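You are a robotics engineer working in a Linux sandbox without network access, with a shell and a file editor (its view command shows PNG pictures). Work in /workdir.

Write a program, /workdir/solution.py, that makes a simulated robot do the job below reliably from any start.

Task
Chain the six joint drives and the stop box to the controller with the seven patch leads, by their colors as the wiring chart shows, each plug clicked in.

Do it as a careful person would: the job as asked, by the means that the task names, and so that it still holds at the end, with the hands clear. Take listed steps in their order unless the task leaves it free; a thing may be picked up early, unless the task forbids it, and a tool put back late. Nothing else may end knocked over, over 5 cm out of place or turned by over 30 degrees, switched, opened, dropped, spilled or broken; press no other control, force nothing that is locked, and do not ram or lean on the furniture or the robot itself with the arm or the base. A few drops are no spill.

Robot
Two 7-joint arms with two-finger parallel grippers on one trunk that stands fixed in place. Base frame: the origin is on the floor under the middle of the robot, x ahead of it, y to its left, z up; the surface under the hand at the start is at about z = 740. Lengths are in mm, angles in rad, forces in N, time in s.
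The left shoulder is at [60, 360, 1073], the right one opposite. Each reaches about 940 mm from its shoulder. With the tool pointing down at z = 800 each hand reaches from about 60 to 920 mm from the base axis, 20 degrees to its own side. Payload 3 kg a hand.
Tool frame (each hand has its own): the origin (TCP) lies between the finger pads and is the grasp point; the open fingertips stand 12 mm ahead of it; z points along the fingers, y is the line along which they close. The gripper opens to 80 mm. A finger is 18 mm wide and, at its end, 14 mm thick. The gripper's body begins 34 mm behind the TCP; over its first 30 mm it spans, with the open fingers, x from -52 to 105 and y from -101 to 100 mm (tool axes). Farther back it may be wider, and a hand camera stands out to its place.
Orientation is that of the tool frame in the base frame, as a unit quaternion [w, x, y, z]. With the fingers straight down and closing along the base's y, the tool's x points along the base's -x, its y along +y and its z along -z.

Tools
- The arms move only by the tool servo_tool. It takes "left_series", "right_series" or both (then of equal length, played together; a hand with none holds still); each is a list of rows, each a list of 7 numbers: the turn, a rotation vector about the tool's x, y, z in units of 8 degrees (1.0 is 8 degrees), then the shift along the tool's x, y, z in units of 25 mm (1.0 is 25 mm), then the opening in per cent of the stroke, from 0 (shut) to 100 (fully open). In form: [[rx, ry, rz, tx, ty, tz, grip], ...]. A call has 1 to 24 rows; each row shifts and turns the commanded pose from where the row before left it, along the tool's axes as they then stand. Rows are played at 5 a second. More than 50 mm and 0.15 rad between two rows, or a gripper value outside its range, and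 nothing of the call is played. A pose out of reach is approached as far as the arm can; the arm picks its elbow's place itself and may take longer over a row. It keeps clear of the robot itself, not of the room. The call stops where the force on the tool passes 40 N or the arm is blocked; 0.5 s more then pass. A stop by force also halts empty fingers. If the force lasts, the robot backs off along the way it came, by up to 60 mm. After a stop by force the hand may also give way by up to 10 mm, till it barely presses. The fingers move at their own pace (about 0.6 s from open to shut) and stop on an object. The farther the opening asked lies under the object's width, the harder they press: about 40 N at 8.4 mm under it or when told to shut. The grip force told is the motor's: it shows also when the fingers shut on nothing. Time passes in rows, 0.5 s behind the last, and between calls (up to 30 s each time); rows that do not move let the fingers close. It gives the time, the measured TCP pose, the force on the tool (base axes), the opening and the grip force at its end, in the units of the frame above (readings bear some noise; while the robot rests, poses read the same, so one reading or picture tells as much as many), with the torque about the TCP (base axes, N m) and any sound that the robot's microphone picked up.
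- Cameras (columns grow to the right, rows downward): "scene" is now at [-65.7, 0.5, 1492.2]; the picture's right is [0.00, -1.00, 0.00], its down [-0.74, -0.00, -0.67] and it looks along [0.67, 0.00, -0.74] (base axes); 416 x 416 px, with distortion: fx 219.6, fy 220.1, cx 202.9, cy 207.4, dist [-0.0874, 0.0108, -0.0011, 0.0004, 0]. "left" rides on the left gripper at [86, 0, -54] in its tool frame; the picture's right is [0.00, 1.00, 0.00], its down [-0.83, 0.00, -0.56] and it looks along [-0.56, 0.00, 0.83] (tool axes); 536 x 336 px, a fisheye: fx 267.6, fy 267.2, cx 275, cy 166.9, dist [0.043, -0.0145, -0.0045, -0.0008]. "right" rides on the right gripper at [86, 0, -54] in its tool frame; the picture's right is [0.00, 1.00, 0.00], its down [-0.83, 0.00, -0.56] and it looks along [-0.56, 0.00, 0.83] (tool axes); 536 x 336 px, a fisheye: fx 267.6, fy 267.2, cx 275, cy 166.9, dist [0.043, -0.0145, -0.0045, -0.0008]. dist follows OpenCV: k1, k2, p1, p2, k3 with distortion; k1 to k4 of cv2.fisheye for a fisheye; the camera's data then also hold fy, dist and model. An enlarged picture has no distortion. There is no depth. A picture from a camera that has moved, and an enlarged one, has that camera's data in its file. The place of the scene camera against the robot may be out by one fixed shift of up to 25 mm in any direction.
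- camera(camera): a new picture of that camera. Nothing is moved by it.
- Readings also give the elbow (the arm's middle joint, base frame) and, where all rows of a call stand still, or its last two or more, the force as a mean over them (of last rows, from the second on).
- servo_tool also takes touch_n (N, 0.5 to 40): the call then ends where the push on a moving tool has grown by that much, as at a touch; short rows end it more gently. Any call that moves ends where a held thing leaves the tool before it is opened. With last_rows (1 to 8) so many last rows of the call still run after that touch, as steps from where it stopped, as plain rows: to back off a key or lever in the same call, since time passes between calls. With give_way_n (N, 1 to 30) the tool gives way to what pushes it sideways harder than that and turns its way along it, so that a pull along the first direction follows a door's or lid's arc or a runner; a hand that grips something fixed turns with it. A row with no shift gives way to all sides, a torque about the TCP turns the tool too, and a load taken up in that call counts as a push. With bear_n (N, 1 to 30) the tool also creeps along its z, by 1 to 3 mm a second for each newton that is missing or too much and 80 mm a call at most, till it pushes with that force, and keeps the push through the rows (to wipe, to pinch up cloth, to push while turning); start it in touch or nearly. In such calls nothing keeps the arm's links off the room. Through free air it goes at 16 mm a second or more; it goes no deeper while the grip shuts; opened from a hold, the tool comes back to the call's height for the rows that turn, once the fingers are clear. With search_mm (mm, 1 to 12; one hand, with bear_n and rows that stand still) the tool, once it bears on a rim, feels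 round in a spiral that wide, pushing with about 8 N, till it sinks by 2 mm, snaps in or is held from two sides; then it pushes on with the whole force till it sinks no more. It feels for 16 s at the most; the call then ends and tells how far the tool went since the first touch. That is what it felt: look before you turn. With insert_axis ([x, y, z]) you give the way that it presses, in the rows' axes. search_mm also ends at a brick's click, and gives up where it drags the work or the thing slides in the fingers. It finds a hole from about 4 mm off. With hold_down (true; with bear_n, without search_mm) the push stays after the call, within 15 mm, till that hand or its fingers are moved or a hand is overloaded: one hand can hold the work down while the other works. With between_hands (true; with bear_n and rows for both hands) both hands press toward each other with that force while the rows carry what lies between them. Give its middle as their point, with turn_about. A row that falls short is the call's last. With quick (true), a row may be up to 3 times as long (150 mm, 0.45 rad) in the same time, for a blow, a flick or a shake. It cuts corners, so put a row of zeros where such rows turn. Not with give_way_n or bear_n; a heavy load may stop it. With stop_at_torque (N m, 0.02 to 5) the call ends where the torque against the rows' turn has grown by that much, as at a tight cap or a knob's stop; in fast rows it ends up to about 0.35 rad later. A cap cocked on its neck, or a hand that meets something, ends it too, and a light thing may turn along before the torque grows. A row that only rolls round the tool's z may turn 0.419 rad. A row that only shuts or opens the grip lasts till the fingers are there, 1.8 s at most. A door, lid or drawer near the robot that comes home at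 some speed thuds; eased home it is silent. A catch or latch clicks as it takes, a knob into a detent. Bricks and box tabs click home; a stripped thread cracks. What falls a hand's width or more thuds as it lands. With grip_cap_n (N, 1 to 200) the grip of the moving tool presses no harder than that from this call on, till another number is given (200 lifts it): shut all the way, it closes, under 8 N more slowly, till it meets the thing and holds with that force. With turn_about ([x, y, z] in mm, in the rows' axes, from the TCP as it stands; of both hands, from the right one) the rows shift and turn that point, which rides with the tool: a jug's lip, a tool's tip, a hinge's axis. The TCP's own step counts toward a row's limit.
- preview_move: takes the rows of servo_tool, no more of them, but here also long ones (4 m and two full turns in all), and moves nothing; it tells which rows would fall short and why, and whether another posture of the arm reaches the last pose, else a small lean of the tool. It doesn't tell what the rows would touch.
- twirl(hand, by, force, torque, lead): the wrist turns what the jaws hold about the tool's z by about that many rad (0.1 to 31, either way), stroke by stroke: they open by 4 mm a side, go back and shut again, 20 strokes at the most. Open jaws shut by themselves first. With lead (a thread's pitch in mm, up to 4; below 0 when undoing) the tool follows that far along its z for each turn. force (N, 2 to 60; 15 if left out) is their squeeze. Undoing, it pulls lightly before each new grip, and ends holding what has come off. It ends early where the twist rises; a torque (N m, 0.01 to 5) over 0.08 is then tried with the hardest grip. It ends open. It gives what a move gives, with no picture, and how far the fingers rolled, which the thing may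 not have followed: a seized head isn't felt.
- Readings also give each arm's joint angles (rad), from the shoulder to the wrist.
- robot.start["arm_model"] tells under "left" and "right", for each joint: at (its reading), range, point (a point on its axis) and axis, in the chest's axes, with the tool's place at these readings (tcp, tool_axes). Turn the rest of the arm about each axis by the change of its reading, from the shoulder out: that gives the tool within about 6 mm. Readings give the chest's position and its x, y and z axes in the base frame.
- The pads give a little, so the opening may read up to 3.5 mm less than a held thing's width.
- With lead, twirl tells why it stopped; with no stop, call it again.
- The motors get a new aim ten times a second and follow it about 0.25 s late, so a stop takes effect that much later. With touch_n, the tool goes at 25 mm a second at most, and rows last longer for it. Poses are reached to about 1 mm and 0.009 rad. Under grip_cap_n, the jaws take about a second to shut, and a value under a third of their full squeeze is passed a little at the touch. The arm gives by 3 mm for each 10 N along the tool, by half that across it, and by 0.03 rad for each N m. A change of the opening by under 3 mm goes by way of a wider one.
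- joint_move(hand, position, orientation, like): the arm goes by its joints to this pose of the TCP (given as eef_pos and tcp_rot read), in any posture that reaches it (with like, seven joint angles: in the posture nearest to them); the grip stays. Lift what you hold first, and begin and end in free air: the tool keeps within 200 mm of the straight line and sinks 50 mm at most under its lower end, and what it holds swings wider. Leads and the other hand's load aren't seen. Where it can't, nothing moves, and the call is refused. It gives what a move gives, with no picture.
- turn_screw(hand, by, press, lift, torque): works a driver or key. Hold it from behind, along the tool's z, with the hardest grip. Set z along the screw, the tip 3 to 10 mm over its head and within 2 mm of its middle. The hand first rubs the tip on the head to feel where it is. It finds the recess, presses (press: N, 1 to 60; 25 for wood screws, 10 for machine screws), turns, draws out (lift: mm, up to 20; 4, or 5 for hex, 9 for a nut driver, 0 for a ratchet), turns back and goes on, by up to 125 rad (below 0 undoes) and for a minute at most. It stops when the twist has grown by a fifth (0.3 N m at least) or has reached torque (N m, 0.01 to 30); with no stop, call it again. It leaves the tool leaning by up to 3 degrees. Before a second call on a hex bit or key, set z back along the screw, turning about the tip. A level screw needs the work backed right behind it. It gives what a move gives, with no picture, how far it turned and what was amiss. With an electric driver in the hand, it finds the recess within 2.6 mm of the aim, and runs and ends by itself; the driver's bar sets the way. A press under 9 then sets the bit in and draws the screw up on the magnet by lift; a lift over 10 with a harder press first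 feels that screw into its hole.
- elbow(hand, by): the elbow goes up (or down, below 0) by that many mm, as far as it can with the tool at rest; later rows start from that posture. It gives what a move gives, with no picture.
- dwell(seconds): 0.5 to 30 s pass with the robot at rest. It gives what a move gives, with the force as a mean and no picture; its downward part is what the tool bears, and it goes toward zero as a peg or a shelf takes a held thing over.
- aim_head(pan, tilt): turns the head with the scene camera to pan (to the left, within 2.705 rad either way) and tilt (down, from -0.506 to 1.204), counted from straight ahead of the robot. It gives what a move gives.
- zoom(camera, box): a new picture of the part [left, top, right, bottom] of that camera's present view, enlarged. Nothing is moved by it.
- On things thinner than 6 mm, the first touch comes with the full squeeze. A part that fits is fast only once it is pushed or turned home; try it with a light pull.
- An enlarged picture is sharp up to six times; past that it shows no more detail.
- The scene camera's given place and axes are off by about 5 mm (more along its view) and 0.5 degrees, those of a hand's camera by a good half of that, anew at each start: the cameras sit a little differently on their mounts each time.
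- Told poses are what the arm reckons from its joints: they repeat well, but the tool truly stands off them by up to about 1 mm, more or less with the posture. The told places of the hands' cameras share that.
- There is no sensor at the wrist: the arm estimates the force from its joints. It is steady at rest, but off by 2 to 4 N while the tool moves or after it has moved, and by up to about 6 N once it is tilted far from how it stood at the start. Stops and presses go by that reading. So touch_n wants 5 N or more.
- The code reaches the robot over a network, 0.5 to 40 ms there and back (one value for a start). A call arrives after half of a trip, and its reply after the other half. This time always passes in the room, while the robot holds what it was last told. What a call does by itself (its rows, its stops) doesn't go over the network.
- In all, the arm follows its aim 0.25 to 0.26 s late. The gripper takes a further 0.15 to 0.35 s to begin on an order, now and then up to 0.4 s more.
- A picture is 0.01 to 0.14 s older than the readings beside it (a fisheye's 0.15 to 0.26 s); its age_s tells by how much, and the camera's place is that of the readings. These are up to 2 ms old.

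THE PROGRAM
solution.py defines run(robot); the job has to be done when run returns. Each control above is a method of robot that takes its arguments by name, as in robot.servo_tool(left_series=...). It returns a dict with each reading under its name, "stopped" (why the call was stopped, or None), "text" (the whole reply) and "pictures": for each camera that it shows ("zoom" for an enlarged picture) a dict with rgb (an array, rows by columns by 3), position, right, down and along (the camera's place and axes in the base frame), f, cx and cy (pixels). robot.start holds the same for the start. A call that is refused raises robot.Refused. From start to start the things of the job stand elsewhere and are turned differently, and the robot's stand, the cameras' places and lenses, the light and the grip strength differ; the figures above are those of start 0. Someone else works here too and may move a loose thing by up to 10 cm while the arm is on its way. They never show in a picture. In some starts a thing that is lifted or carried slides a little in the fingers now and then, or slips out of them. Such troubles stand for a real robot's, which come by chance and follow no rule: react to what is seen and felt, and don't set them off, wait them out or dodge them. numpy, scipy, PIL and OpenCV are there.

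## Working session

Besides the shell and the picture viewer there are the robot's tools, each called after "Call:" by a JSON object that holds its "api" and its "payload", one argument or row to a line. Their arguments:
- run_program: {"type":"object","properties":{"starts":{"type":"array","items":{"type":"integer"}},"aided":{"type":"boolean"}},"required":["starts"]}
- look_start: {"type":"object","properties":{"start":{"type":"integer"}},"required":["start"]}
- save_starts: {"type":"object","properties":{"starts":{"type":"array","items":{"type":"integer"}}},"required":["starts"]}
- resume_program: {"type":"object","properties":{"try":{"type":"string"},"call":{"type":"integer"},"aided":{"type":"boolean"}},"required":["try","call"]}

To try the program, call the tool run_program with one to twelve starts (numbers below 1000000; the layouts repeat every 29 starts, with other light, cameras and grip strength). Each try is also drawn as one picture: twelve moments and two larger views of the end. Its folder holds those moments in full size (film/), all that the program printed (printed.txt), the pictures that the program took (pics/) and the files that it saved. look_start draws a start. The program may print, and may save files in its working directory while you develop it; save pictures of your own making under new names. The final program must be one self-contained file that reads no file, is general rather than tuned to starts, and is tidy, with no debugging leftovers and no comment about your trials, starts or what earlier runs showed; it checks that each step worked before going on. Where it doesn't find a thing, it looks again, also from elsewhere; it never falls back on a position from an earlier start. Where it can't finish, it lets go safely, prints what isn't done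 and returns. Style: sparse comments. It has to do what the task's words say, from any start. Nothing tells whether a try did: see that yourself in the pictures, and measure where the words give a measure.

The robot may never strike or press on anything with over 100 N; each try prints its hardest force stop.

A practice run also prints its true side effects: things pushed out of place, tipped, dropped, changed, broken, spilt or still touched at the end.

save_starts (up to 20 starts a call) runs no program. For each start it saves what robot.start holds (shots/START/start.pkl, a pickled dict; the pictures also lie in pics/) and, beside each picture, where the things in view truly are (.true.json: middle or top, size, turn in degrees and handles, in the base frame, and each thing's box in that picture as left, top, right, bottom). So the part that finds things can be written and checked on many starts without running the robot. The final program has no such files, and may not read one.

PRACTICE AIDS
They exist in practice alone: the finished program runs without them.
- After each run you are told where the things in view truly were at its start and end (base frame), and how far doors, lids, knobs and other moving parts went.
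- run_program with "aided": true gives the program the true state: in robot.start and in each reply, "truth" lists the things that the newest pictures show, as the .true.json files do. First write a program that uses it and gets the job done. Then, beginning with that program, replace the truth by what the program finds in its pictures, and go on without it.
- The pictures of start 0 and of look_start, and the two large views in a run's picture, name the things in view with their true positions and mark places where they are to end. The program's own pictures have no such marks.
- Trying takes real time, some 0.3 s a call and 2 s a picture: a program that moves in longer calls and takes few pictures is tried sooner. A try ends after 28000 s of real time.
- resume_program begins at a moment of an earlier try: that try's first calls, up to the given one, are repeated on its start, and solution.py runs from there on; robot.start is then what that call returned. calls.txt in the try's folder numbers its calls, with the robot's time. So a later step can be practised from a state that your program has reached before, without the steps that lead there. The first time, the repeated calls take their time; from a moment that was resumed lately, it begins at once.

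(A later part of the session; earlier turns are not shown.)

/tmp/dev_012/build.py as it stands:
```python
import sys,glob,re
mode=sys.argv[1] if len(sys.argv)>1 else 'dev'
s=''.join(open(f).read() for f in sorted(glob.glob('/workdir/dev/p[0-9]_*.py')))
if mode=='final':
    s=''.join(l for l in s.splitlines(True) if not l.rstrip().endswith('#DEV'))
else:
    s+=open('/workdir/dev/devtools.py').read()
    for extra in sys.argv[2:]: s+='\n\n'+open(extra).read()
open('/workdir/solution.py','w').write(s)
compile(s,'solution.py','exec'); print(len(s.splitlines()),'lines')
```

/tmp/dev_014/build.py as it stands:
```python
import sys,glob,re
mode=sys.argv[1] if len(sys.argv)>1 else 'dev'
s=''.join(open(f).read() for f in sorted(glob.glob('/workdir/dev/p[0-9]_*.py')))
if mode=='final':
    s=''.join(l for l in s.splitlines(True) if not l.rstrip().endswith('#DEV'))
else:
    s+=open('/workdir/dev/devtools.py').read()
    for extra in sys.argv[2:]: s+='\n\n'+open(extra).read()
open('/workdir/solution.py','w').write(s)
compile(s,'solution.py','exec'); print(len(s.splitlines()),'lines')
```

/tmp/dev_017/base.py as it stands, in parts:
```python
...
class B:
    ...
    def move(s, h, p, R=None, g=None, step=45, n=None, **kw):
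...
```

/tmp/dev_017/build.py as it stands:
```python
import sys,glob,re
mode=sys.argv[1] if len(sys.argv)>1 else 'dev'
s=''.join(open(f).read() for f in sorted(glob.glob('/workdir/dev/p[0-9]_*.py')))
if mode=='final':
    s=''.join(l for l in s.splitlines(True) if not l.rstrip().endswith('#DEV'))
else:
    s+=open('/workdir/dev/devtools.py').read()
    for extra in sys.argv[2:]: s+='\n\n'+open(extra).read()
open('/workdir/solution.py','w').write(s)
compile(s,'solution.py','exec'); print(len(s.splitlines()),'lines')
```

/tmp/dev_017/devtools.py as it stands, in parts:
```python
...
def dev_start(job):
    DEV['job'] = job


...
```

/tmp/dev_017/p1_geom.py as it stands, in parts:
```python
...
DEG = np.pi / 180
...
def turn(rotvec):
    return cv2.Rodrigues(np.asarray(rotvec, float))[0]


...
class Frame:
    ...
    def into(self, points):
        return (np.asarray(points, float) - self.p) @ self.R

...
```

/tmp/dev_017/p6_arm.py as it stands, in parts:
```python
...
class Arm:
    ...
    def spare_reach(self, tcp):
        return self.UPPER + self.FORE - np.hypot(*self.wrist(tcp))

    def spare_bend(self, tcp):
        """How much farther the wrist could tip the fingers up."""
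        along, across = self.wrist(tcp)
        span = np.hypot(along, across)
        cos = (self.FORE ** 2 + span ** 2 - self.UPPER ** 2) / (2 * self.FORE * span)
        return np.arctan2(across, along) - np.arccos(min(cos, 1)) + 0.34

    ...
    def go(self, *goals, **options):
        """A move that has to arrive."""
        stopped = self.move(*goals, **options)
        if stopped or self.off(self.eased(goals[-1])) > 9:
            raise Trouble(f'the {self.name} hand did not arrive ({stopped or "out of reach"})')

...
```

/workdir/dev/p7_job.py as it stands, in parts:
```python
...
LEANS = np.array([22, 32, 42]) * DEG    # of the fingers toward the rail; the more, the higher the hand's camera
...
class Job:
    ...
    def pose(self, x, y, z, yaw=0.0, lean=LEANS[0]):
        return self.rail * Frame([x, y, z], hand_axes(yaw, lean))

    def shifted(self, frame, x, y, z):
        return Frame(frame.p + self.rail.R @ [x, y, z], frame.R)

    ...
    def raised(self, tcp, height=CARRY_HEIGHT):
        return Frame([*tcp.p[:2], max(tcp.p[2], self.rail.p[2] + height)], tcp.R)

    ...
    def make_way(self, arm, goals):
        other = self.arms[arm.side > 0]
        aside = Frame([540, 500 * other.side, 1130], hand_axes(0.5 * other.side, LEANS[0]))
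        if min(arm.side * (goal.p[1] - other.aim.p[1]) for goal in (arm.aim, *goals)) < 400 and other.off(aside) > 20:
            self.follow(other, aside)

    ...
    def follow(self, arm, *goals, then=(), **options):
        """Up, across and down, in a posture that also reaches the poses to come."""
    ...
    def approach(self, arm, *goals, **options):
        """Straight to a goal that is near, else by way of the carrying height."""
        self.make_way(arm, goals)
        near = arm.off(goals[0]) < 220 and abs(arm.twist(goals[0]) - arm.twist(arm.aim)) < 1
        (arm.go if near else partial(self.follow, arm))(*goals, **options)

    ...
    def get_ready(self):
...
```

```bash
cd /workdir; python3 - <<'E'
import glob,re,numpy as np
np.set_printoptions(precision=1,suppress=True,linewidth=200)
num=lambda s:np.array([float(x) for x in s.split()])
n=0
for d in sorted(glob.glob('runs/01[578]_start*')):
    state={}
    for l in open(d+'/log.txt'):
        m=re.match(r'\[ *([\d.]+)\] (left|right) at \[(.*?)\] err .* j \[(.*?)\]',l) or re.match(r'\[ *([\d.]+)\] (left|right) swing \[(.*?)\] [\d.]+ \[(.*?)\]',l)
        if not m: continue
        t,a,p,j=float(m[1]),m[2],num(m[3]),num(m[4])
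        st=state.setdefault(a,None)
        if abs(j[4])>1.4:
            if st is None: state[a]=[t,p,j,j,l]
            elif abs(j[4])>abs(st[3][4]): st[3]=j
        elif st is not None:
            print(d[5:],a[0],int(st[0]),st[1].round(),'j4-7',st[2][3:],'worst j5 %.1f'%st[3][4],'ended by','swing' if 'swing' in l else 'servo',int(t)); state[a]=None
E
```

```text
015_start101 l 14 [620. 170. 990.] j4-7 [ 2.3 -1.5  0.1 -1.5] worst j5 -1.5 ended by swing 25
015_start101 r 12 [ 620. -250.  990.] j4-7 [ 2.3 -1.6  0.  -1.5] worst j5 -1.6 ended by swing 29
015_start101 r 43 [ 584. -225.  779.] j4-7 [ 2.2 -1.5 -0.  -2.3] worst j5 -1.7 ended by servo 48
015_start101 r 51 [ 543. -214.  819.] j4-7 [ 2.4 -1.6  0.4 -1.6] worst j5 -1.9 ended by servo 58
015_start101 r 212 [ 582. -423.  779.] j4-7 [ 2.3 -1.6  0.2 -1.3] worst j5 -1.7 ended by servo 217
015_start101 r 240 [699. -25. 783.] j4-7 [ 1.6 -1.9  0.3 -1.2] worst j5 -2.0 ended by swing 260
015_start101 r 337 [ 448. -234.  862.] j4-7 [ 2.7 -1.6  0.1 -1.5] worst j5 -2.0 ended by servo 344
015_start101 r 359 [ 637. -192.  847.] j4-7 [ 2.1 -1.7  0.2 -1.4] worst j5 -2.5 ended by swing 384
015_start101 r 527 [565. -88. 779.] j4-7 [ 2.1 -1.4  0.5 -1.3] worst j5 -1.5 ended by servo 532
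015_start109 l 14 [620. 170. 990.] j4-7 [ 2.3 -1.4  0.1 -1.5] worst j5 -1.4 ended by swing 24
015_start109 r 12 [ 620. -250.  990.] j4-7 [ 2.3 -1.6  0.  -1.5] worst j5 -1.6 ended by swing 29
015_start109 l 39 [622. 334. 779.] j4-7 [ 2.2 -1.5  0.2 -1.6] worst j5 -1.6 ended by servo 44
015_start109 l 51 [558. 114. 768.] j4-7 [ 2.2 -1.4  0.3 -1.5] worst j5 -1.5 ended by servo 54
015_start109 l 333 [606. 244. 779.] j4-7 [ 2.2 -1.4  0.1 -1.6] worst j5 -1.6 ended by servo 338
015_start109 r 517 [456. -21. 779.] j4-7 [ 2.3 -1.6  0.6 -1.1] worst j5 -1.7 ended by servo 522
015_start109 r 538 [ 687. -300.  847.] j4-7 [ 2.  -1.6  0.1 -1.7] worst j5 -2.4 ended by servo 561
015_start138 l 14 [620. 170. 990.] j4-7 [ 2.3 -1.5  0.1 -1.5] worst j5 -1.5 ended by swing 24
015_start138 r 12 [ 620. -250.  990.] j4-7 [ 2.3 -1.6  0.  -1.4] worst j5 -1.6 ended by swing 29
015_start138 l 40 [623. 336. 757.] j4-7 [ 2.1 -1.4  0.  -1.5] worst j5 -1.4 ended by servo 43
015_start138 l 50 [561. 116. 767.] j4-7 [ 2.2 -1.4  0.2 -1.5] worst j5 -1.4 ended by servo 53
015_start138 r 534 [ 575. -244.  952.] j4-7 [ 2.4 -1.5  0.9 -2.6] worst j5 -1.8 ended by servo 546
015_start138 r 550 [ 733. -152.  803.] j4-7 [ 1.7 -1.6  1.  -2.1] worst j5 -1.6 ended by servo 559
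015_start138 r 561 [ 683. -151.  867.] j4-7 [ 2.  -1.9  0.9 -1.7] worst j5 -1.9 ended by swing 566
015_start138 r 629 [458.  -1. 779.] j4-7 [ 2.2 -1.5  0.4 -1.2] worst j5 -1.6 ended by servo 633
015_start29 l 14 [620. 170. 990.] j4-7 [ 2.3 -1.5  0.2 -1.5] worst j5 -1.5 ended by swing 25
015_start29 r 12 [ 620. -250.  990.] j4-7 [ 2.3 -1.6  0.  -1.5] worst j5 -1.6 ended by swing 30
015_start29 l 82 [470. 130. 766.] j4-7 [ 2.3 -1.8 -0.  -0.9] worst j5 -1.8 ended by servo 88
015_start29 l 286 [605. 249. 757.] j4-7 [ 2.1 -1.5 -0.1 -1.5] worst j5 -1.5 ended by servo 290
015_start29 l 311 [756.  84. 757.] j4-7 [ 1.5 -1.4  0.2 -1.2] worst j5 -1.8 ended by servo 327
015_start29 l 379 [606. 260. 779.] j4-7 [ 2.2 -1.5  0.1 -1.5] worst j5 -1.6 ended by servo 384
015_start29 l 402 [746.  -7. 782.] j4-7 [ 1.4 -1.4  0.3 -1.4] worst j5 -1.5 ended by servo 411
015_start30 l 14 [620. 170. 990.] j4-7 [ 2.3 -1.5  0.2 -1.5] worst j5 -1.5 ended by swing 24
015_start30 r 12 [ 620. -250.  990.] j4-7 [ 2.3 -1.6  0.  -1.5] worst j5 -1.6 ended by swing 29
015_start30 l 191 [470. 218. 862.] j4-7 [ 2.6 -1.5  0.1 -1.6] worst j5 -1.9 ended by servo 198
015_start30 l 219 [749. 127. 783.] j4-7 [ 1.6 -1.6  0.2 -1.1] worst j5 -1.9 ended by servo 240
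015_start30 r 524 [530. -26. 779.] j4-7 [ 2.1 -1.4  0.4 -1.4] worst j5 -1.5 ended by servo 529
015_start30 r 547 [ 748. -312.  782.] j4-7 [ 1.6 -2.4  0.1 -1.1] worst j5 -2.5 ended by servo 566
015_start69 l 14 [620. 170. 990.] j4-7 [ 2.3 -1.4  0.1 -1.5] worst j5 -1.4 ended by swing 24
015_start69 r 12 [ 620. -250.  990.] j4-7 [ 2.3 -1.6  0.  -1.5] worst j5 -1.6 ended by swing 29
015_start69 l 210 [541. 189. 779.] j4-7 [ 2.3 -1.7  0.2 -1.3] worst j5 -1.8 ended by servo 215
015_start69 l 244 [730.  46. 803.] j4-7 [ 1.6 -1.5  0.2 -1.3] worst j5 -1.5 ended by servo 254
015_start69 r 310 [ 671. -473.  952.] j4-7 [ 2.  -1.4  1.1 -3.1] worst j5 -1.6 ended by servo 319
015_start69 r 325 [728.  11. 952.] j4-7 [ 1.6 -1.6  1.1 -1.9] worst j5 -2.2 ended by swing 399
015_start69 r 484 [ 531. -440.  862.] j4-7 [ 2.5 -1.5  0.3 -2.2] worst j5 -1.5 ended by servo 488
015_start69 r 499 [ 531. -440.  862.] j4-7 [ 2.5 -1.5  0.3 -2.2] worst j5 -1.5 ended by servo 504
015_start69 r 546 [ 604. -399.  779.] j4-7 [ 2.2 -1.8  0.4 -2.1] worst j5 -1.8 ended by servo 551
015_start69 r 560 [730. -75. 804.] j4-7 [ 1.6 -1.5  0.9 -2. ] worst j5 -2.3 ended by swing 594
015_start69 r 733 [512. -51. 779.] j4-7 [ 2.2 -1.5  0.3 -1.3] worst j5 -1.6 ended by servo 738
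015_start72 l 14 [620. 170. 990.] j4-7 [ 2.3 -1.5  0.2 -1.5] worst j5 -1.5 ended by swing 24
015_start72 r 12 [ 620. -250.  990.] j4-7 [ 2.3 -1.6  0.  -1.5] worst j5 -1.6 ended by swing 29
015_start72 r 44 [ 585. -225.  779.] j4-7 [ 2.2 -1.4 -0.  -2.3] worst j5 -1.7 ended by servo 49
015_start72 r 52 [ 543. -215.  819.] j4-7 [ 2.4 -1.6  0.4 -1.6] worst j5 -1.9 ended by servo 59
015_start72 r 186 [ 582. -423.  779.] j4-7 [ 2.3 -1.6  0.2 -1.3] worst j5 -1.7 ended by servo 191
015_start72 r 214 [699. -25. 783.] j4-7 [ 1.6 -1.9  0.3 -1.1] worst j5 -1.9 ended by servo 233
015_start72 r 308 [ 445. -234.  862.] j4-7 [ 2.7 -1.6  0.1 -1.5] worst j5 -2.0 ended by servo 315
015_start72 r 331 [ 638. -192.  847.] j4-7 [ 2.1 -1.7  0.2 -1.4] worst j5 -2.4 ended by swing 353
015_start74 l 14 [620. 170. 990.] j4-7 [ 2.3 -1.5  0.2 -1.5] worst j5 -1.5 ended by swing 24
015_start74 r 12 [ 620. -250.  990.] j4-7 [ 2.3 -1.6  0.  -1.5] worst j5 -1.6 ended by swing 29
015_start74 l 39 [614. 358. 779.] j4-7 [ 2.2 -1.5  0.1 -1.6] worst j5 -1.6 ended by servo 44
015_start74 l 52 [494. 102. 767.] j4-7 [ 2.3 -1.6  0.3 -1.2] worst j5 -1.7 ended by servo 57
015_start74 l 258 [486. 238. 862.] j4-7 [ 2.6 -1.7  0.4 -2. ] worst j5 -1.9 ended by servo 265
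015_start74 l 270 [682. 105. 804.] j4-7 [ 1.8 -1.5  0.8 -1.9] worst j5 -2.2 ended by swing 303
015_start74 r 313 [ 472. -259.  862.] j4-7 [ 2.6 -1.5 -0.  -1.6] worst j5 -2.0 ended by servo 320
015_start74 r 341 [699. -55. 783.] j4-7 [ 1.6 -2.   0.1 -1. ] worst j5 -2.1 ended by servo 358
015_start74 r 492 [405. -16. 779.] j4-7 [ 2.4 -1.7  0.6 -1. ] worst j5 -1.7 ended by servo 497
015_start74 r 514 [ 638. -301.  847.] j4-7 [ 2.1 -2.  -0.  -1.2] worst j5 -2.6 ended by servo 536
015_start76 l 14 [620. 170. 990.] j4-7 [ 2.3 -1.4  0.1 -1.5] worst j5 -1.4 ended by swing 24
015_start76 r 12 [ 620. -250.  990.] j4-7 [ 2.3 -1.6  0.  -1.5] worst j5 -1.6 ended by swing 29
015_start76 l 47 [539. 235. 768.] j4-7 [ 2.3 -1.7  0.  -1.3] worst j5 -1.8 ended by servo 51
015_start76 r 237 [ 614. -413.  952.] j4-7 [ 2.3 -1.6  1.1 -2.6] worst j5 -2.3 ended by swing 326
015_start76 r 437 [ 475. -385.  862.] j4-7 [ 2.7 -1.7  0.4 -2. ] worst j5 -2.0 ended by servo 444
015_start76 r 452 [682. -29. 803.] j4-7 [ 1.7 -1.5  0.9 -1.8] worst j5 -2.3 ended by swing 488
015_start80 l 14 [620. 170. 990.] j4-7 [ 2.3 -1.5  0.1 -1.5] worst j5 -1.5 ended by swing 25
015_start80 r 12 [ 620. -250.  990.] j4-7 [ 2.3 -1.6  0.  -1.4] worst j5 -1.6 ended by swing 30
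015_start80 l 41 [622. 334. 757.] j4-7 [ 2.1 -1.4  0.  -1.5] worst j5 -1.4 ended by servo 44
015_start80 l 317 [604. 233. 757.] j4-7 [ 2.1 -1.5 -0.  -1.5] worst j5 -1.5 ended by servo 320
015_start80 l 362 [608. 238. 757.] j4-7 [ 2.1 -1.5 -0.  -1.5] worst j5 -1.5 ended by servo 365
015_start80 r 540 [452.   0. 779.] j4-7 [ 2.2 -1.6  0.4 -1.3] worst j5 -1.7 ended by servo 546
015_start80 r 564 [ 686. -300.  847.] j4-7 [ 2.  -1.4 -0.1 -1.7] worst j5 -2.5 ended by servo 585
015_start82 l 14 [620. 170. 990.] j4-7 [ 2.3 -1.5  0.1 -1.5] worst j5 -1.5 ended by swing 25
015_start82 r 12 [ 620. -250.  990.] j4-7 [ 2.3 -1.6  0.  -1.5] worst j5 -1.6 ended by swing 30
015_start82 l 37 [504. 325. 862.] j4-7 [ 2.6 -1.4  0.1 -1.6] worst j5 -1.9 ended by servo 44
015_start82 l 49 [529. 251. 819.] j4-7 [ 2.4 -1.5  0.1 -1.6] worst j5 -1.9 ended by servo 56
015_start82 l 283 [476. 345. 862.] j4-7 [ 2.6 -1.8 -0.1 -1.5] worst j5 -2.2 ended by servo 291
015_start82 l 309 [637.  94. 847.] j4-7 [ 2.  -1.6  0.4 -1.4] worst j5 -2.0 ended by servo 329
015_start85 l 13 [620. 170. 990.] j4-7 [ 2.3 -1.5  0.2 -1.5] worst j5 -1.5 ended by swing 25
015_start85 r 12 [ 620. -250.  990.] j4-7 [ 2.3 -1.6  0.  -1.5] worst j5 -1.6 ended by swing 29
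015_start85 l 247 [462. 263. 862.] j4-7 [ 2.7 -1.6  0.  -1.5] worst j5 -2.0 ended by servo 254
015_start85 l 272 [637.  95. 847.] j4-7 [ 2.  -1.5  0.3 -1.4] worst j5 -2.0 ended by servo 291
015_start85 r 554 [ 387. -167.  862.] j4-7 [ 2.8 -1.5  0.1 -1.3] worst j5 -1.9 ended by servo 561
015_start85 r 579 [ 637. -249.  847.] j4-7 [ 2.1 -1.9 -0.1 -1.1] worst j5 -2.6 ended by servo 603
017_start290 l 14 [620. 170. 990.] j4-7 [ 2.3 -1.5  0.2 -1.5] worst j5 -1.5 ended by swing 25
017_start290 r 12 [ 620. -250.  990.] j4-7 [ 2.3 -1.6  0.  -1.5] worst j5 -1.6 ended by swing 30
017_start290 l 286 [604. 249. 757.] j4-7 [ 2.1 -1.5 -0.1 -1.5] worst j5 -1.5 ended by servo 290
017_start290 l 312 [742.  84. 759.] j4-7 [ 1.6 -1.5  0.2 -1.1] worst j5 -1.7 ended by servo 325
017_start290 r 564 [ 578. -113.  779.] j4-7 [ 2.1 -1.4  0.1 -2. ] worst j5 -1.6 ended by servo 570
017_start290 r 586 [ 689. -250.  847.] j4-7 [ 2.  -1.5  0.1 -1.7] worst j5 -2.3 ended by servo 605
017_start292 l 14 [620. 170. 990.] j4-7 [ 2.3 -1.5  0.2 -1.5] worst j5 -1.5 ended by swing 24
017_start292 r 12 [ 620. -250.  990.] j4-7 [ 2.3 -1.6  0.  -1.5] worst j5 -1.6 ended by swing 29
017_start292 l 78 [501. 271. 818.] j4-7 [ 2.5 -2.   0.1 -1.2] worst j5 -2.3 ended by servo 85
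017_start296 l 14 [620. 170. 990.] j4-7 [ 2.3 -1.5  0.2 -1.5] worst j5 -1.5 ended by swing 24
017_start296 r 12 [ 620. -250.  990.] j4-7 [ 2.3 -1.6  0.  -1.5] worst j5 -1.6 ended by swing 29
017_start296 r 486 [546. -55. 779.] j4-7 [ 2.1 -1.4  0.4 -1.4] worst j5 -1.5 ended by servo 491
017_start296 r 508 [ 753. -325.  783.] j4-7 [ 1.6 -2.4  0.1 -1.2] worst j5 -2.5 ended by swing 531
017_start298 l 14 [620. 170. 990.] j4-7 [ 2.3 -1.4  0.1 -1.5] worst j5 -1.4 ended by swing 25
017_start298 r 12 [ 620. -250.  990.] j4-7 [ 2.3 -1.6  0.  -1.5] worst j5 -1.6 ended by swing 30
017_start298 l 239 [555. 208. 779.] j4-7 [ 2.2 -1.7  0.1 -1.3] worst j5 -1.8 ended by servo 244
017_start298 l 264 [698. -17. 783.] j4-7 [ 1.6 -1.5  0.3 -1.2] worst j5 -1.5 ended by servo 280
017_start298 r 318 [638. -93. 847.] j4-7 [ 2.  -1.5  0.3 -1.5] worst j5 -2.2 ended by swing 339
017_start298 r 474 [474. -30. 779.] j4-7 [ 2.3 -1.6  0.5 -1.2] worst j5 -1.7 ended by servo 479
017_start299 l 14 [620. 170. 990.] j4-7 [ 2.3 -1.5  0.1 -1.5] worst j5 -1.5 ended by swing 24
017_start299 r 12 [ 620. -250.  990.] j4-7 [ 2.3 -1.6  0.  -1.5] worst j5 -1.6 ended by swing 29
017_start299 l 77 [553. 183. 767.] j4-7 [ 2.2 -1.5  0.  -1.4] worst j5 -1.5 ended by servo 81
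017_start299 r 307 [ 512. -120.  779.] j4-7 [ 2.3 -1.8  0.2 -1.4] worst j5 -1.9 ended by servo 312
017_start299 r 327 [ 636. -191.  847.] j4-7 [ 2.1 -1.7  0.2 -1.4] worst j5 -2.3 ended by servo 345
017_start300 l 14 [620. 170. 990.] j4-7 [ 2.3 -1.4  0.1 -1.5] worst j5 -1.4 ended by swing 24
017_start300 r 12 [ 620. -250.  990.] j4-7 [ 2.3 -1.6  0.  -1.5] worst j5 -1.6 ended by swing 29
017_start300 r 483 [ 412. -189.  862.] j4-7 [ 2.8 -1.5  0.1 -1.4] worst j5 -2.0 ended by servo 490
017_start300 r 506 [ 689. -448.  847.] j4-7 [ 2.  -1.7  0.3 -2.1] worst j5 -2.2 ended by swing 534
017_start301 l 14 [620. 170. 990.] j4-7 [ 2.3 -1.5  0.2 -1.5] worst j5 -1.5 ended by swing 24
017_start301 r 12 [ 620. -250.  990.] j4-7 [ 2.3 -1.6  0.  -1.5] worst j5 -1.6 ended by swing 29
017_start301 l 186 [560. 185. 779.] j4-7 [ 2.2 -1.6  0.2 -1.4] worst j5 -1.7 ended by servo 191
017_start301 l 219 [734.  46. 805.] j4-7 [ 1.6 -1.5  0.2 -1.3] worst j5 -1.6 ended by servo 228
017_start301 r 512 [514. -43. 779.] j4-7 [ 2.2 -1.5  0.4 -1.3] worst j5 -1.6 ended by servo 517
017_start304 l 14 [620. 170. 990.] j4-7 [ 2.3 -1.5  0.2 -1.5] worst j5 -1.5 ended by swing 25
017_start304 r 12 [ 620. -250.  990.] j4-7 [ 2.3 -1.6  0.  -1.5] worst j5 -1.6 ended by swing 30
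017_start304 l 92 [554. 182. 766.] j4-7 [ 2.2 -1.5  0.1 -1.5] worst j5 -1.5 ended by servo 95
017_start304 r 219 [700. -25. 783.] j4-7 [ 1.6 -1.9  0.3 -1.1] worst j5 -2.0 ended by swing 239
017_start304 r 256 [ 581. -423.  779.] j4-7 [ 2.3 -1.8  0.6 -1.4] worst j5 -1.9 ended by servo 261
017_start304 r 269 [682. -45. 803.] j4-7 [ 1.7 -1.6  0.9 -1.8] worst j5 -2.3 ended by swing 305
017_start308 l 14 [620. 170. 990.] j4-7 [ 2.3 -1.5  0.2 -1.5] worst j5 -1.5 ended by swing 24
017_start308 r 12 [ 620. -250.  990.] j4-7 [ 2.3 -1.6  0.  -1.5] worst j5 -1.6 ended by swing 29
017_start308 l 46 [541. 234. 767.] j4-7 [ 2.3 -1.8  0.1 -1.3] worst j5 -1.9 ended by servo 51
017_start308 r 264 [700. -16. 783.] j4-7 [ 1.6 -1.5 -0.2 -1. ] worst j5 -1.8 ended by servo 271
017_start308 r 298 [494. -28. 779.] j4-7 [ 2.2 -1.5  0.5 -1.2] worst j5 -1.6 ended by servo 303
017_start308 r 318 [639. -92. 847.] j4-7 [ 2.  -1.5  0.4 -1.4] worst j5 -2.1 ended by servo 337
017_start308 r 374 [ 639. -178.  847.] j4-7 [ 2.1 -1.5  0.1 -1.4] worst j5 -2.5 ended by servo 393
017_start312 l 14 [620. 170. 990.] j4-7 [ 2.3 -1.5  0.2 -1.5] worst j5 -1.5 ended by swing 24
017_start312 r 12 [ 620. -250.  990.] j4-7 [ 2.3 -1.6  0.  -1.5] worst j5 -1.6 ended by swing 29
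017_start312 l 378 [602. 258. 757.] j4-7 [ 2.2 -1.4 -0.  -1.4] worst j5 -1.4 ended by servo 382
017_start312 r 554 [453.   2. 779.] j4-7 [ 2.2 -1.6  0.5 -1.3] worst j5 -1.7 ended by servo 559
017_start312 r 575 [ 688. -299.  847.] j4-7 [ 2.  -1.6  0.1 -1.7] worst j5 -2.4 ended by servo 596
017_start314 l 14 [620. 170. 990.] j4-7 [ 2.3 -1.5  0.2 -1.5] worst j5 -1.5 ended by swing 24
017_start314 r 12 [ 620. -250.  990.] j4-7 [ 2.3 -1.6  0.  -1.5] worst j5 -1.6 ended by swing 29
017_start314 l 279 [481. 350. 862.] j4-7 [ 2.6 -1.7 -0.1 -1.6] worst j5 -2.9 ended by swing 305
017_start314 l 343 [639.  95. 847.] j4-7 [ 2.  -1.5  0.3 -1.5] worst j5 -2.0 ended by servo 362
017_start314 r 494 [702. -91. 783.] j4-7 [ 1.6 -2.1  0.1 -0.8] worst j5 -2.2 ended by servo 512
017_start317 l 13 [620. 170. 990.] j4-7 [ 2.3 -1.5  0.1 -1.5] worst j5 -1.5 ended by swing 24
017_start317 r 12 [ 620. -250.  990.] j4-7 [ 2.3 -1.6  0.  -1.5] worst j5 -1.6 ended by swing 29
017_start317 l 45 [559. 286. 819.] j4-7 [ 2.4 -1.4  0.1 -1.8] worst j5 -1.9 ended by servo 52
017_start317 l 308 [462. 265. 862.] j4-7 [ 2.7 -1.6  0.  -1.6] worst j5 -2.1 ended by servo 315
017_start317 l 335 [697.  -4. 783.] j4-7 [ 1.6 -1.6  0.4 -1.2] worst j5 -1.7 ended by servo 352
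017_start317 r 393 [699. -89. 782.] j4-7 [ 1.6 -2.2  0.  -0.7] worst j5 -2.3 ended by servo 409
017_start317 r 479 [ 386. -169.  862.] j4-7 [ 2.8 -1.4  0.1 -1.3] worst j5 -1.9 ended by servo 486
017_start317 r 502 [ 638. -249.  847.] j4-7 [ 2.1 -1.8 -0.1 -1.2] worst j5 -2.5 ended by servo 525
018_start291 l 14 [620. 170. 990.] j4-7 [ 2.3 -1.5  0.2 -1.5] worst j5 -1.5 ended by swing 25
018_start291 r 12 [ 620. -250.  990.] j4-7 [ 2.3 -1.6  0.  -1.5] worst j5 -1.6 ended by swing 30
018_start291 l 188 [469. 221. 862.] j4-7 [ 2.6 -1.5  0.1 -1.6] worst j5 -1.9 ended by servo 195
018_start291 l 215 [750. 126. 783.] j4-7 [ 1.6 -1.7  0.3 -1.2] worst j5 -1.9 ended by servo 233
018_start291 r 489 [530. -38. 779.] j4-7 [ 2.1 -1.5  0.4 -1.4] worst j5 -1.6 ended by servo 494
018_start291 r 513 [ 688. -299.  847.] j4-7 [ 2.  -1.4 -0.  -1.8] worst j5 -2.5 ended by servo 537
018_start293 l 14 [620. 170. 990.] j4-7 [ 2.3 -1.5  0.2 -1.5] worst j5 -1.5 ended by swing 25
018_start293 r 12 [ 620. -250.  990.] j4-7 [ 2.3 -1.6  0.  -1.5] worst j5 -1.6 ended by swing 30
018_start293 r 43 [ 591. -224.  779.] j4-7 [ 2.2 -1.6 -0.  -1.6] worst j5 -1.7 ended by servo 48
018_start293 r 51 [ 524. -213.  768.] j4-7 [ 2.3 -1.8  0.1 -1.3] worst j5 -1.8 ended by servo 56
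018_start293 l 73 [601. 237. 757.] j4-7 [ 2.1 -1.5  0.1 -1.4] worst j5 -1.5 ended by servo 77
018_start293 l 80 [553. 221. 768.] j4-7 [ 2.3 -1.4 -0.1 -1.5] worst j5 -1.5 ended by servo 83
018_start293 r 307 [ 445. -165.  862.] j4-7 [ 2.6 -1.4  0.2 -1.4] worst j5 -1.9 ended by servo 314
018_start293 r 328 [ 637. -141.  847.] j4-7 [ 2.1 -1.6  0.3 -1.4] worst j5 -2.4 ended by swing 353
018_start293 r 365 [ 492. -302.  862.] j4-7 [ 2.6 -1.4 -0.1 -1.8] worst j5 -1.4 ended by servo 367
018_start293 r 514 [ 476. -303.  862.] j4-7 [ 2.6 -1.6 -0.1 -1.6] worst j5 -2.1 ended by servo 525
018_start294 l 14 [620. 170. 990.] j4-7 [ 2.3 -1.5  0.1 -1.5] worst j5 -1.5 ended by swing 25
018_start294 r 12 [ 620. -250.  990.] j4-7 [ 2.3 -1.6  0.  -1.5] worst j5 -1.6 ended by swing 30
018_start294 l 79 [488. 231. 820.] j4-7 [ 2.5 -1.8  0.3 -1.4] worst j5 -2.1 ended by servo 86
018_start295 l 14 [620. 170. 990.] j4-7 [ 2.3 -1.5  0.2 -1.5] worst j5 -1.5 ended by swing 25
018_start295 r 12 [ 620. -250.  990.] j4-7 [ 2.3 -1.6  0.  -1.5] worst j5 -1.6 ended by swing 30
018_start295 l 48 [575. 209. 766.] j4-7 [ 2.2 -1.7  0.1 -1.4] worst j5 -1.7 ended by servo 53
018_start295 l 76 [500.  28. 819.] j4-7 [ 2.3 -1.4  0.2 -1.1] worst j5 -1.7 ended by servo 83
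018_start297 l 14 [620. 170. 990.] j4-7 [ 2.3 -1.5  0.1 -1.5] worst j5 -1.5 ended by swing 25
018_start297 r 12 [ 620. -250.  990.] j4-7 [ 2.3 -1.6  0.  -1.5] worst j5 -1.6 ended by swing 30
018_start297 r 303 [ 748. -118.  783.] j4-7 [ 1.6 -1.5 -0.1 -1.1] worst j5 -1.8 ended by servo 311
018_start297 r 341 [ 568. -203.  779.] j4-7 [ 2.2 -1.8  0.  -1.6] worst j5 -1.9 ended by servo 346
018_start297 r 361 [ 689. -191.  847.] j4-7 [ 2.  -1.4  0.1 -1.6] worst j5 -2.3 ended by servo 380
018_start297 r 455 [ 472. -361.  862.] j4-7 [ 2.6 -1.8 -0.1 -1.6] worst j5 -2.9 ended by swing 476
018_start297 r 488 [ 411. -350.  862.] j4-7 [ 2.7 -2.2 -0.1 -1.1] worst j5 -2.3 ended by swing 498
018_start297 r 510 [ 411. -350.  862.] j4-7 [ 2.8 -1.8 -0.1 -1.6] worst j5 -1.8 ended by servo 512
018_start297 r 613 [ 410. -349.  862.] j4-7 [ 2.6 -2.5 -0.1 -0.8] worst j5 -2.5 ended by swing 622
018_start297 r 630 [ 411. -350.  862.] j4-7 [ 2.6 -2.6 -0.1 -0.7] worst j5 -2.6 ended by servo 635
018_start297 r 650 [ 404. -364.  862.] j4-7 [ 2.7 -2.2 -0.1 -1.2] worst j5 -2.2 ended by servo 651
018_start297 r 668 [ 405. -364.  862.] j4-7 [ 2.8 -1.8 -0.1 -1.7] worst j5 -1.8 ended by servo 670
018_start302 l 14 [620. 170. 990.] j4-7 [ 2.3 -1.5  0.2 -1.5] worst j5 -1.5 ended by swing 25
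018_start302 r 12 [ 620. -250.  990.] j4-7 [ 2.3 -1.6  0.  -1.5] worst j5 -1.6 ended by swing 30
018_start302 l 47 [559. 233. 819.] j4-7 [ 2.4 -1.4  0.2 -1.7] worst j5 -1.8 ended by servo 54
018_start302 l 248 [568. 112. 779.] j4-7 [ 2.2 -1.5  0.3 -1.4] worst j5 -1.6 ended by servo 253
018_start302 l 269 [700. -64. 783.] j4-7 [ 1.4 -1.5  0.6 -1.2] worst j5 -1.6 ended by servo 285
018_start302 r 304 [ 540. -116.  779.] j4-7 [ 2.2 -1.6  0.3 -1.3] worst j5 -1.7 ended by servo 309
018_start302 r 323 [ 637. -141.  847.] j4-7 [ 2.1 -1.5  0.2 -1.4] worst j5 -2.2 ended by swing 345
018_start303 l 14 [620. 170. 990.] j4-7 [ 2.3 -1.5  0.2 -1.5] worst j5 -1.5 ended by swing 25
018_start303 r 12 [ 620. -250.  990.] j4-7 [ 2.3 -1.6  0.  -1.5] worst j5 -1.6 ended by swing 29
018_start303 l 256 [750.  31. 783.] j4-7 [ 1.5 -1.5  0.5 -1.3] worst j5 -1.7 ended by servo 273
018_start305 l 14 [620. 170. 990.] j4-7 [ 2.3 -1.5  0.2 -1.5] worst j5 -1.5 ended by swing 25
018_start305 r 12 [ 620. -250.  990.] j4-7 [ 2.3 -1.6  0.  -1.5] worst j5 -1.6 ended by swing 30
018_start305 r 482 [531. -77. 779.] j4-7 [ 2.2 -1.5  0.3 -1.4] worst j5 -1.6 ended by servo 487
018_start306 l 14 [620. 170. 990.] j4-7 [ 2.3 -1.5  0.1 -1.5] worst j5 -1.5 ended by swing 24
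018_start306 r 12 [ 620. -250.  990.] j4-7 [ 2.3 -1.6  0.  -1.5] worst j5 -1.6 ended by swing 29
018_start306 r 243 [701.  32. 783.] j4-7 [ 1.5 -1.5  0.2 -1.3] worst j5 -1.6 ended by servo 251
018_start306 l 274 [480. 215. 862.] j4-7 [ 2.6 -1.4  0.1 -1.6] worst j5 -2.0 ended by servo 281
018_start306 l 315 [469. 208. 862.] j4-7 [ 2.6 -1.4  0.1 -1.6] worst j5 -1.9 ended by servo 322
018_start306 l 339 [696. -58. 783.] j4-7 [ 1.5 -1.6  0.5 -1.3] worst j5 -1.6 ended by servo 356
018_start306 r 496 [403. -16. 779.] j4-7 [ 2.4 -1.7  0.7 -1. ] worst j5 -1.8 ended by servo 501
018_start306 r 517 [ 637. -214.  847.] j4-7 [ 2.1 -1.8  0.4 -1.5] worst j5 -2.4 ended by swing 543
018_start307 l 14 [620. 170. 990.] j4-7 [ 2.3 -1.5  0.2 -1.5] worst j5 -1.5 ended by swing 25
018_start307 r 12 [ 620. -250.  990.] j4-7 [ 2.3 -1.6  0.  -1.5] worst j5 -1.6 ended by swing 30
018_start307 l 41 [550. 131. 757.] j4-7 [ 2.2 -1.5  0.4 -1.1] worst j5 -1.5 ended by servo 44
018_start307 l 48 [509. 136. 766.] j4-7 [ 2.3 -1.7  0.2 -1.2] worst j5 -1.7 ended by servo 53
018_start307 r 430 [ 428. -208.  862.] j4-7 [ 2.7 -1.5  0.1 -1.4] worst j5 -1.9 ended by servo 437
018_start307 r 452 [ 637. -228.  847.] j4-7 [ 2.1 -1.7  0.1 -1.4] worst j5 -2.5 ended by servo 469
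018_start307 r 508 [ 477. -326.  862.] j4-7 [ 2.6 -1.7 -0.1 -1.6] worst j5 -2.1 ended by servo 515
018_start307 r 530 [ 637. -314.  847.] j4-7 [ 2.1 -2.  -0.1 -1.1] worst j5 -2.6 ended by swing 556
018_start309 l 14 [620. 170. 990.] j4-7 [ 2.3 -1.5  0.1 -1.5] worst j5 -1.5 ended by swing 25
018_start309 r 12 [ 620. -250.  990.] j4-7 [ 2.3 -1.6  0.  -1.5] worst j5 -1.6 ended by swing 29
018_start309 l 187 [545. 199. 779.] j4-7 [ 2.3 -1.8  0.2 -1.4] worst j5 -1.8 ended by servo 192
018_start309 l 212 [749.  77. 783.] j4-7 [ 1.6 -1.6  0.4 -1.2] worst j5 -1.9 ended by servo 229
018_start309 r 453 [530. -40. 779.] j4-7 [ 2.1 -1.5  0.4 -1.4] worst j5 -1.6 ended by servo 459
018_start309 r 474 [ 687. -263.  847.] j4-7 [ 2.  -1.5  0.1 -1.7] worst j5 -2.4 ended by swing 496
018_start310 l 13 [620. 170. 990.] j4-7 [ 2.3 -1.5  0.1 -1.5] worst j5 -1.5 ended by swing 24
018_start310 r 12 [ 620. -250.  990.] j4-7 [ 2.3 -1.6  0.  -1.5] worst j5 -1.6 ended by swing 29
018_start310 r 504 [ 556. -136.  779.] j4-7 [ 2.2 -1.6  0.2 -1.4] worst j5 -1.6 ended by servo 509
018_start310 r 524 [ 639. -300.  847.] j4-7 [ 2.1 -1.9 -0.1 -1.2] worst j5 -2.6 ended by servo 546
```

```bash
cd /workdir
cat > dev/t_flip.py <<'E'
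def run(robot):
    job = Job(robot)
    dev_start(job)
    job.get_ready()
    rng = np.random.default_rng(int(abs(robot.start['left_eef_pos'][0] * 1000 + robot.start['right_eef_pos'][1] * 77)))
    arm = job.arms[int(rng.integers(2))]
    job.make_way(arm, [Frame([500, 0, 900], np.eye(3))])
    for k in range(16):
        X, Y = rng.uniform(440, 620), arm.side * rng.uniform(280, 470)
        yaw, lean = rng.uniform(-25, 25) * DEG, LEANS[int(rng.random() < 0.2)]
        x, y, _ = job.rail.into([X, Y, 0])
        grip = job.pose(x, y, -20, yaw, lean + 2 * DEG)
        out = []
        for variant in 'ABC':
            try:
                job.follow(arm, job.pose(-270, job.rail.into([0, 250 * arm.side, 0])[1], 335))
                look = job.pose(x - 76, y - 17, 70) if variant != 'B' else job.pose(x - 46, y - 17, 70, 0, 8 * DEG)
                job.follow(arm, look, opening=34, settle=True)
                j0 = arm.joints[4]
                job.approach(arm, job.shifted(grip, 0, 0, 57), job.shifted(grip, 0, 0, 22), step=30)
                arm.move(grip, step=5, touch_n=14)
                j1 = arm.joints[4:6]
                clear = job.shifted(arm.aim, 0, 0, 12)
                way = [clear]
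                if variant == 'C' and j1[0] < -1.5:
                    up = job.shifted(clear, 0, 0, 50)
                    way.append(Frame(up.p, turn(job.rail.R[:, 0] * arm.side * 15 * DEG) @ up.R))
                arm.go(*way, job.raised(clear), step=25)
                out.append(f'{variant} {j0:.1f} {j1[0]:.1f},{j1[1]:.1f} > {arm.joints[4]:.1f},{arm.joints[5]:.1f}' + ' FLIP' * (arm.joints[5] < 0 and arm.joints[4] < -1.6))
            except Trouble as t:
                out.append(f'{variant} FAIL {arm.tcp.p[2]:.0f}')
        with open('flip.txt', 'a') as f:
            print(arm.name[0], f'{X:.0f} {abs(Y):.0f} yaw {arm.side * yaw / DEG:.0f} lean {lean / DEG:.0f} sr {arm.spare_reach(grip):.0f} sb {arm.spare_bend(grip):.2f} |', ' | '.join(out), file=f)
E
python3 dev/build.py dev dev/t_flip.py; grep -n "def hand_axes" -A6 dev/p1_geom.py
```

```text
1462 lines
40:def hand_axes(yaw, lean):
41-    """Tool axes with the camera in front and the fingers leaning ahead."""
42-    return attitude(yaw, -lean) @ np.diag([1.0, -1.0, -1.0])
43-
44-
45-class Frame:
46-    def __init__(self, p, R):
```

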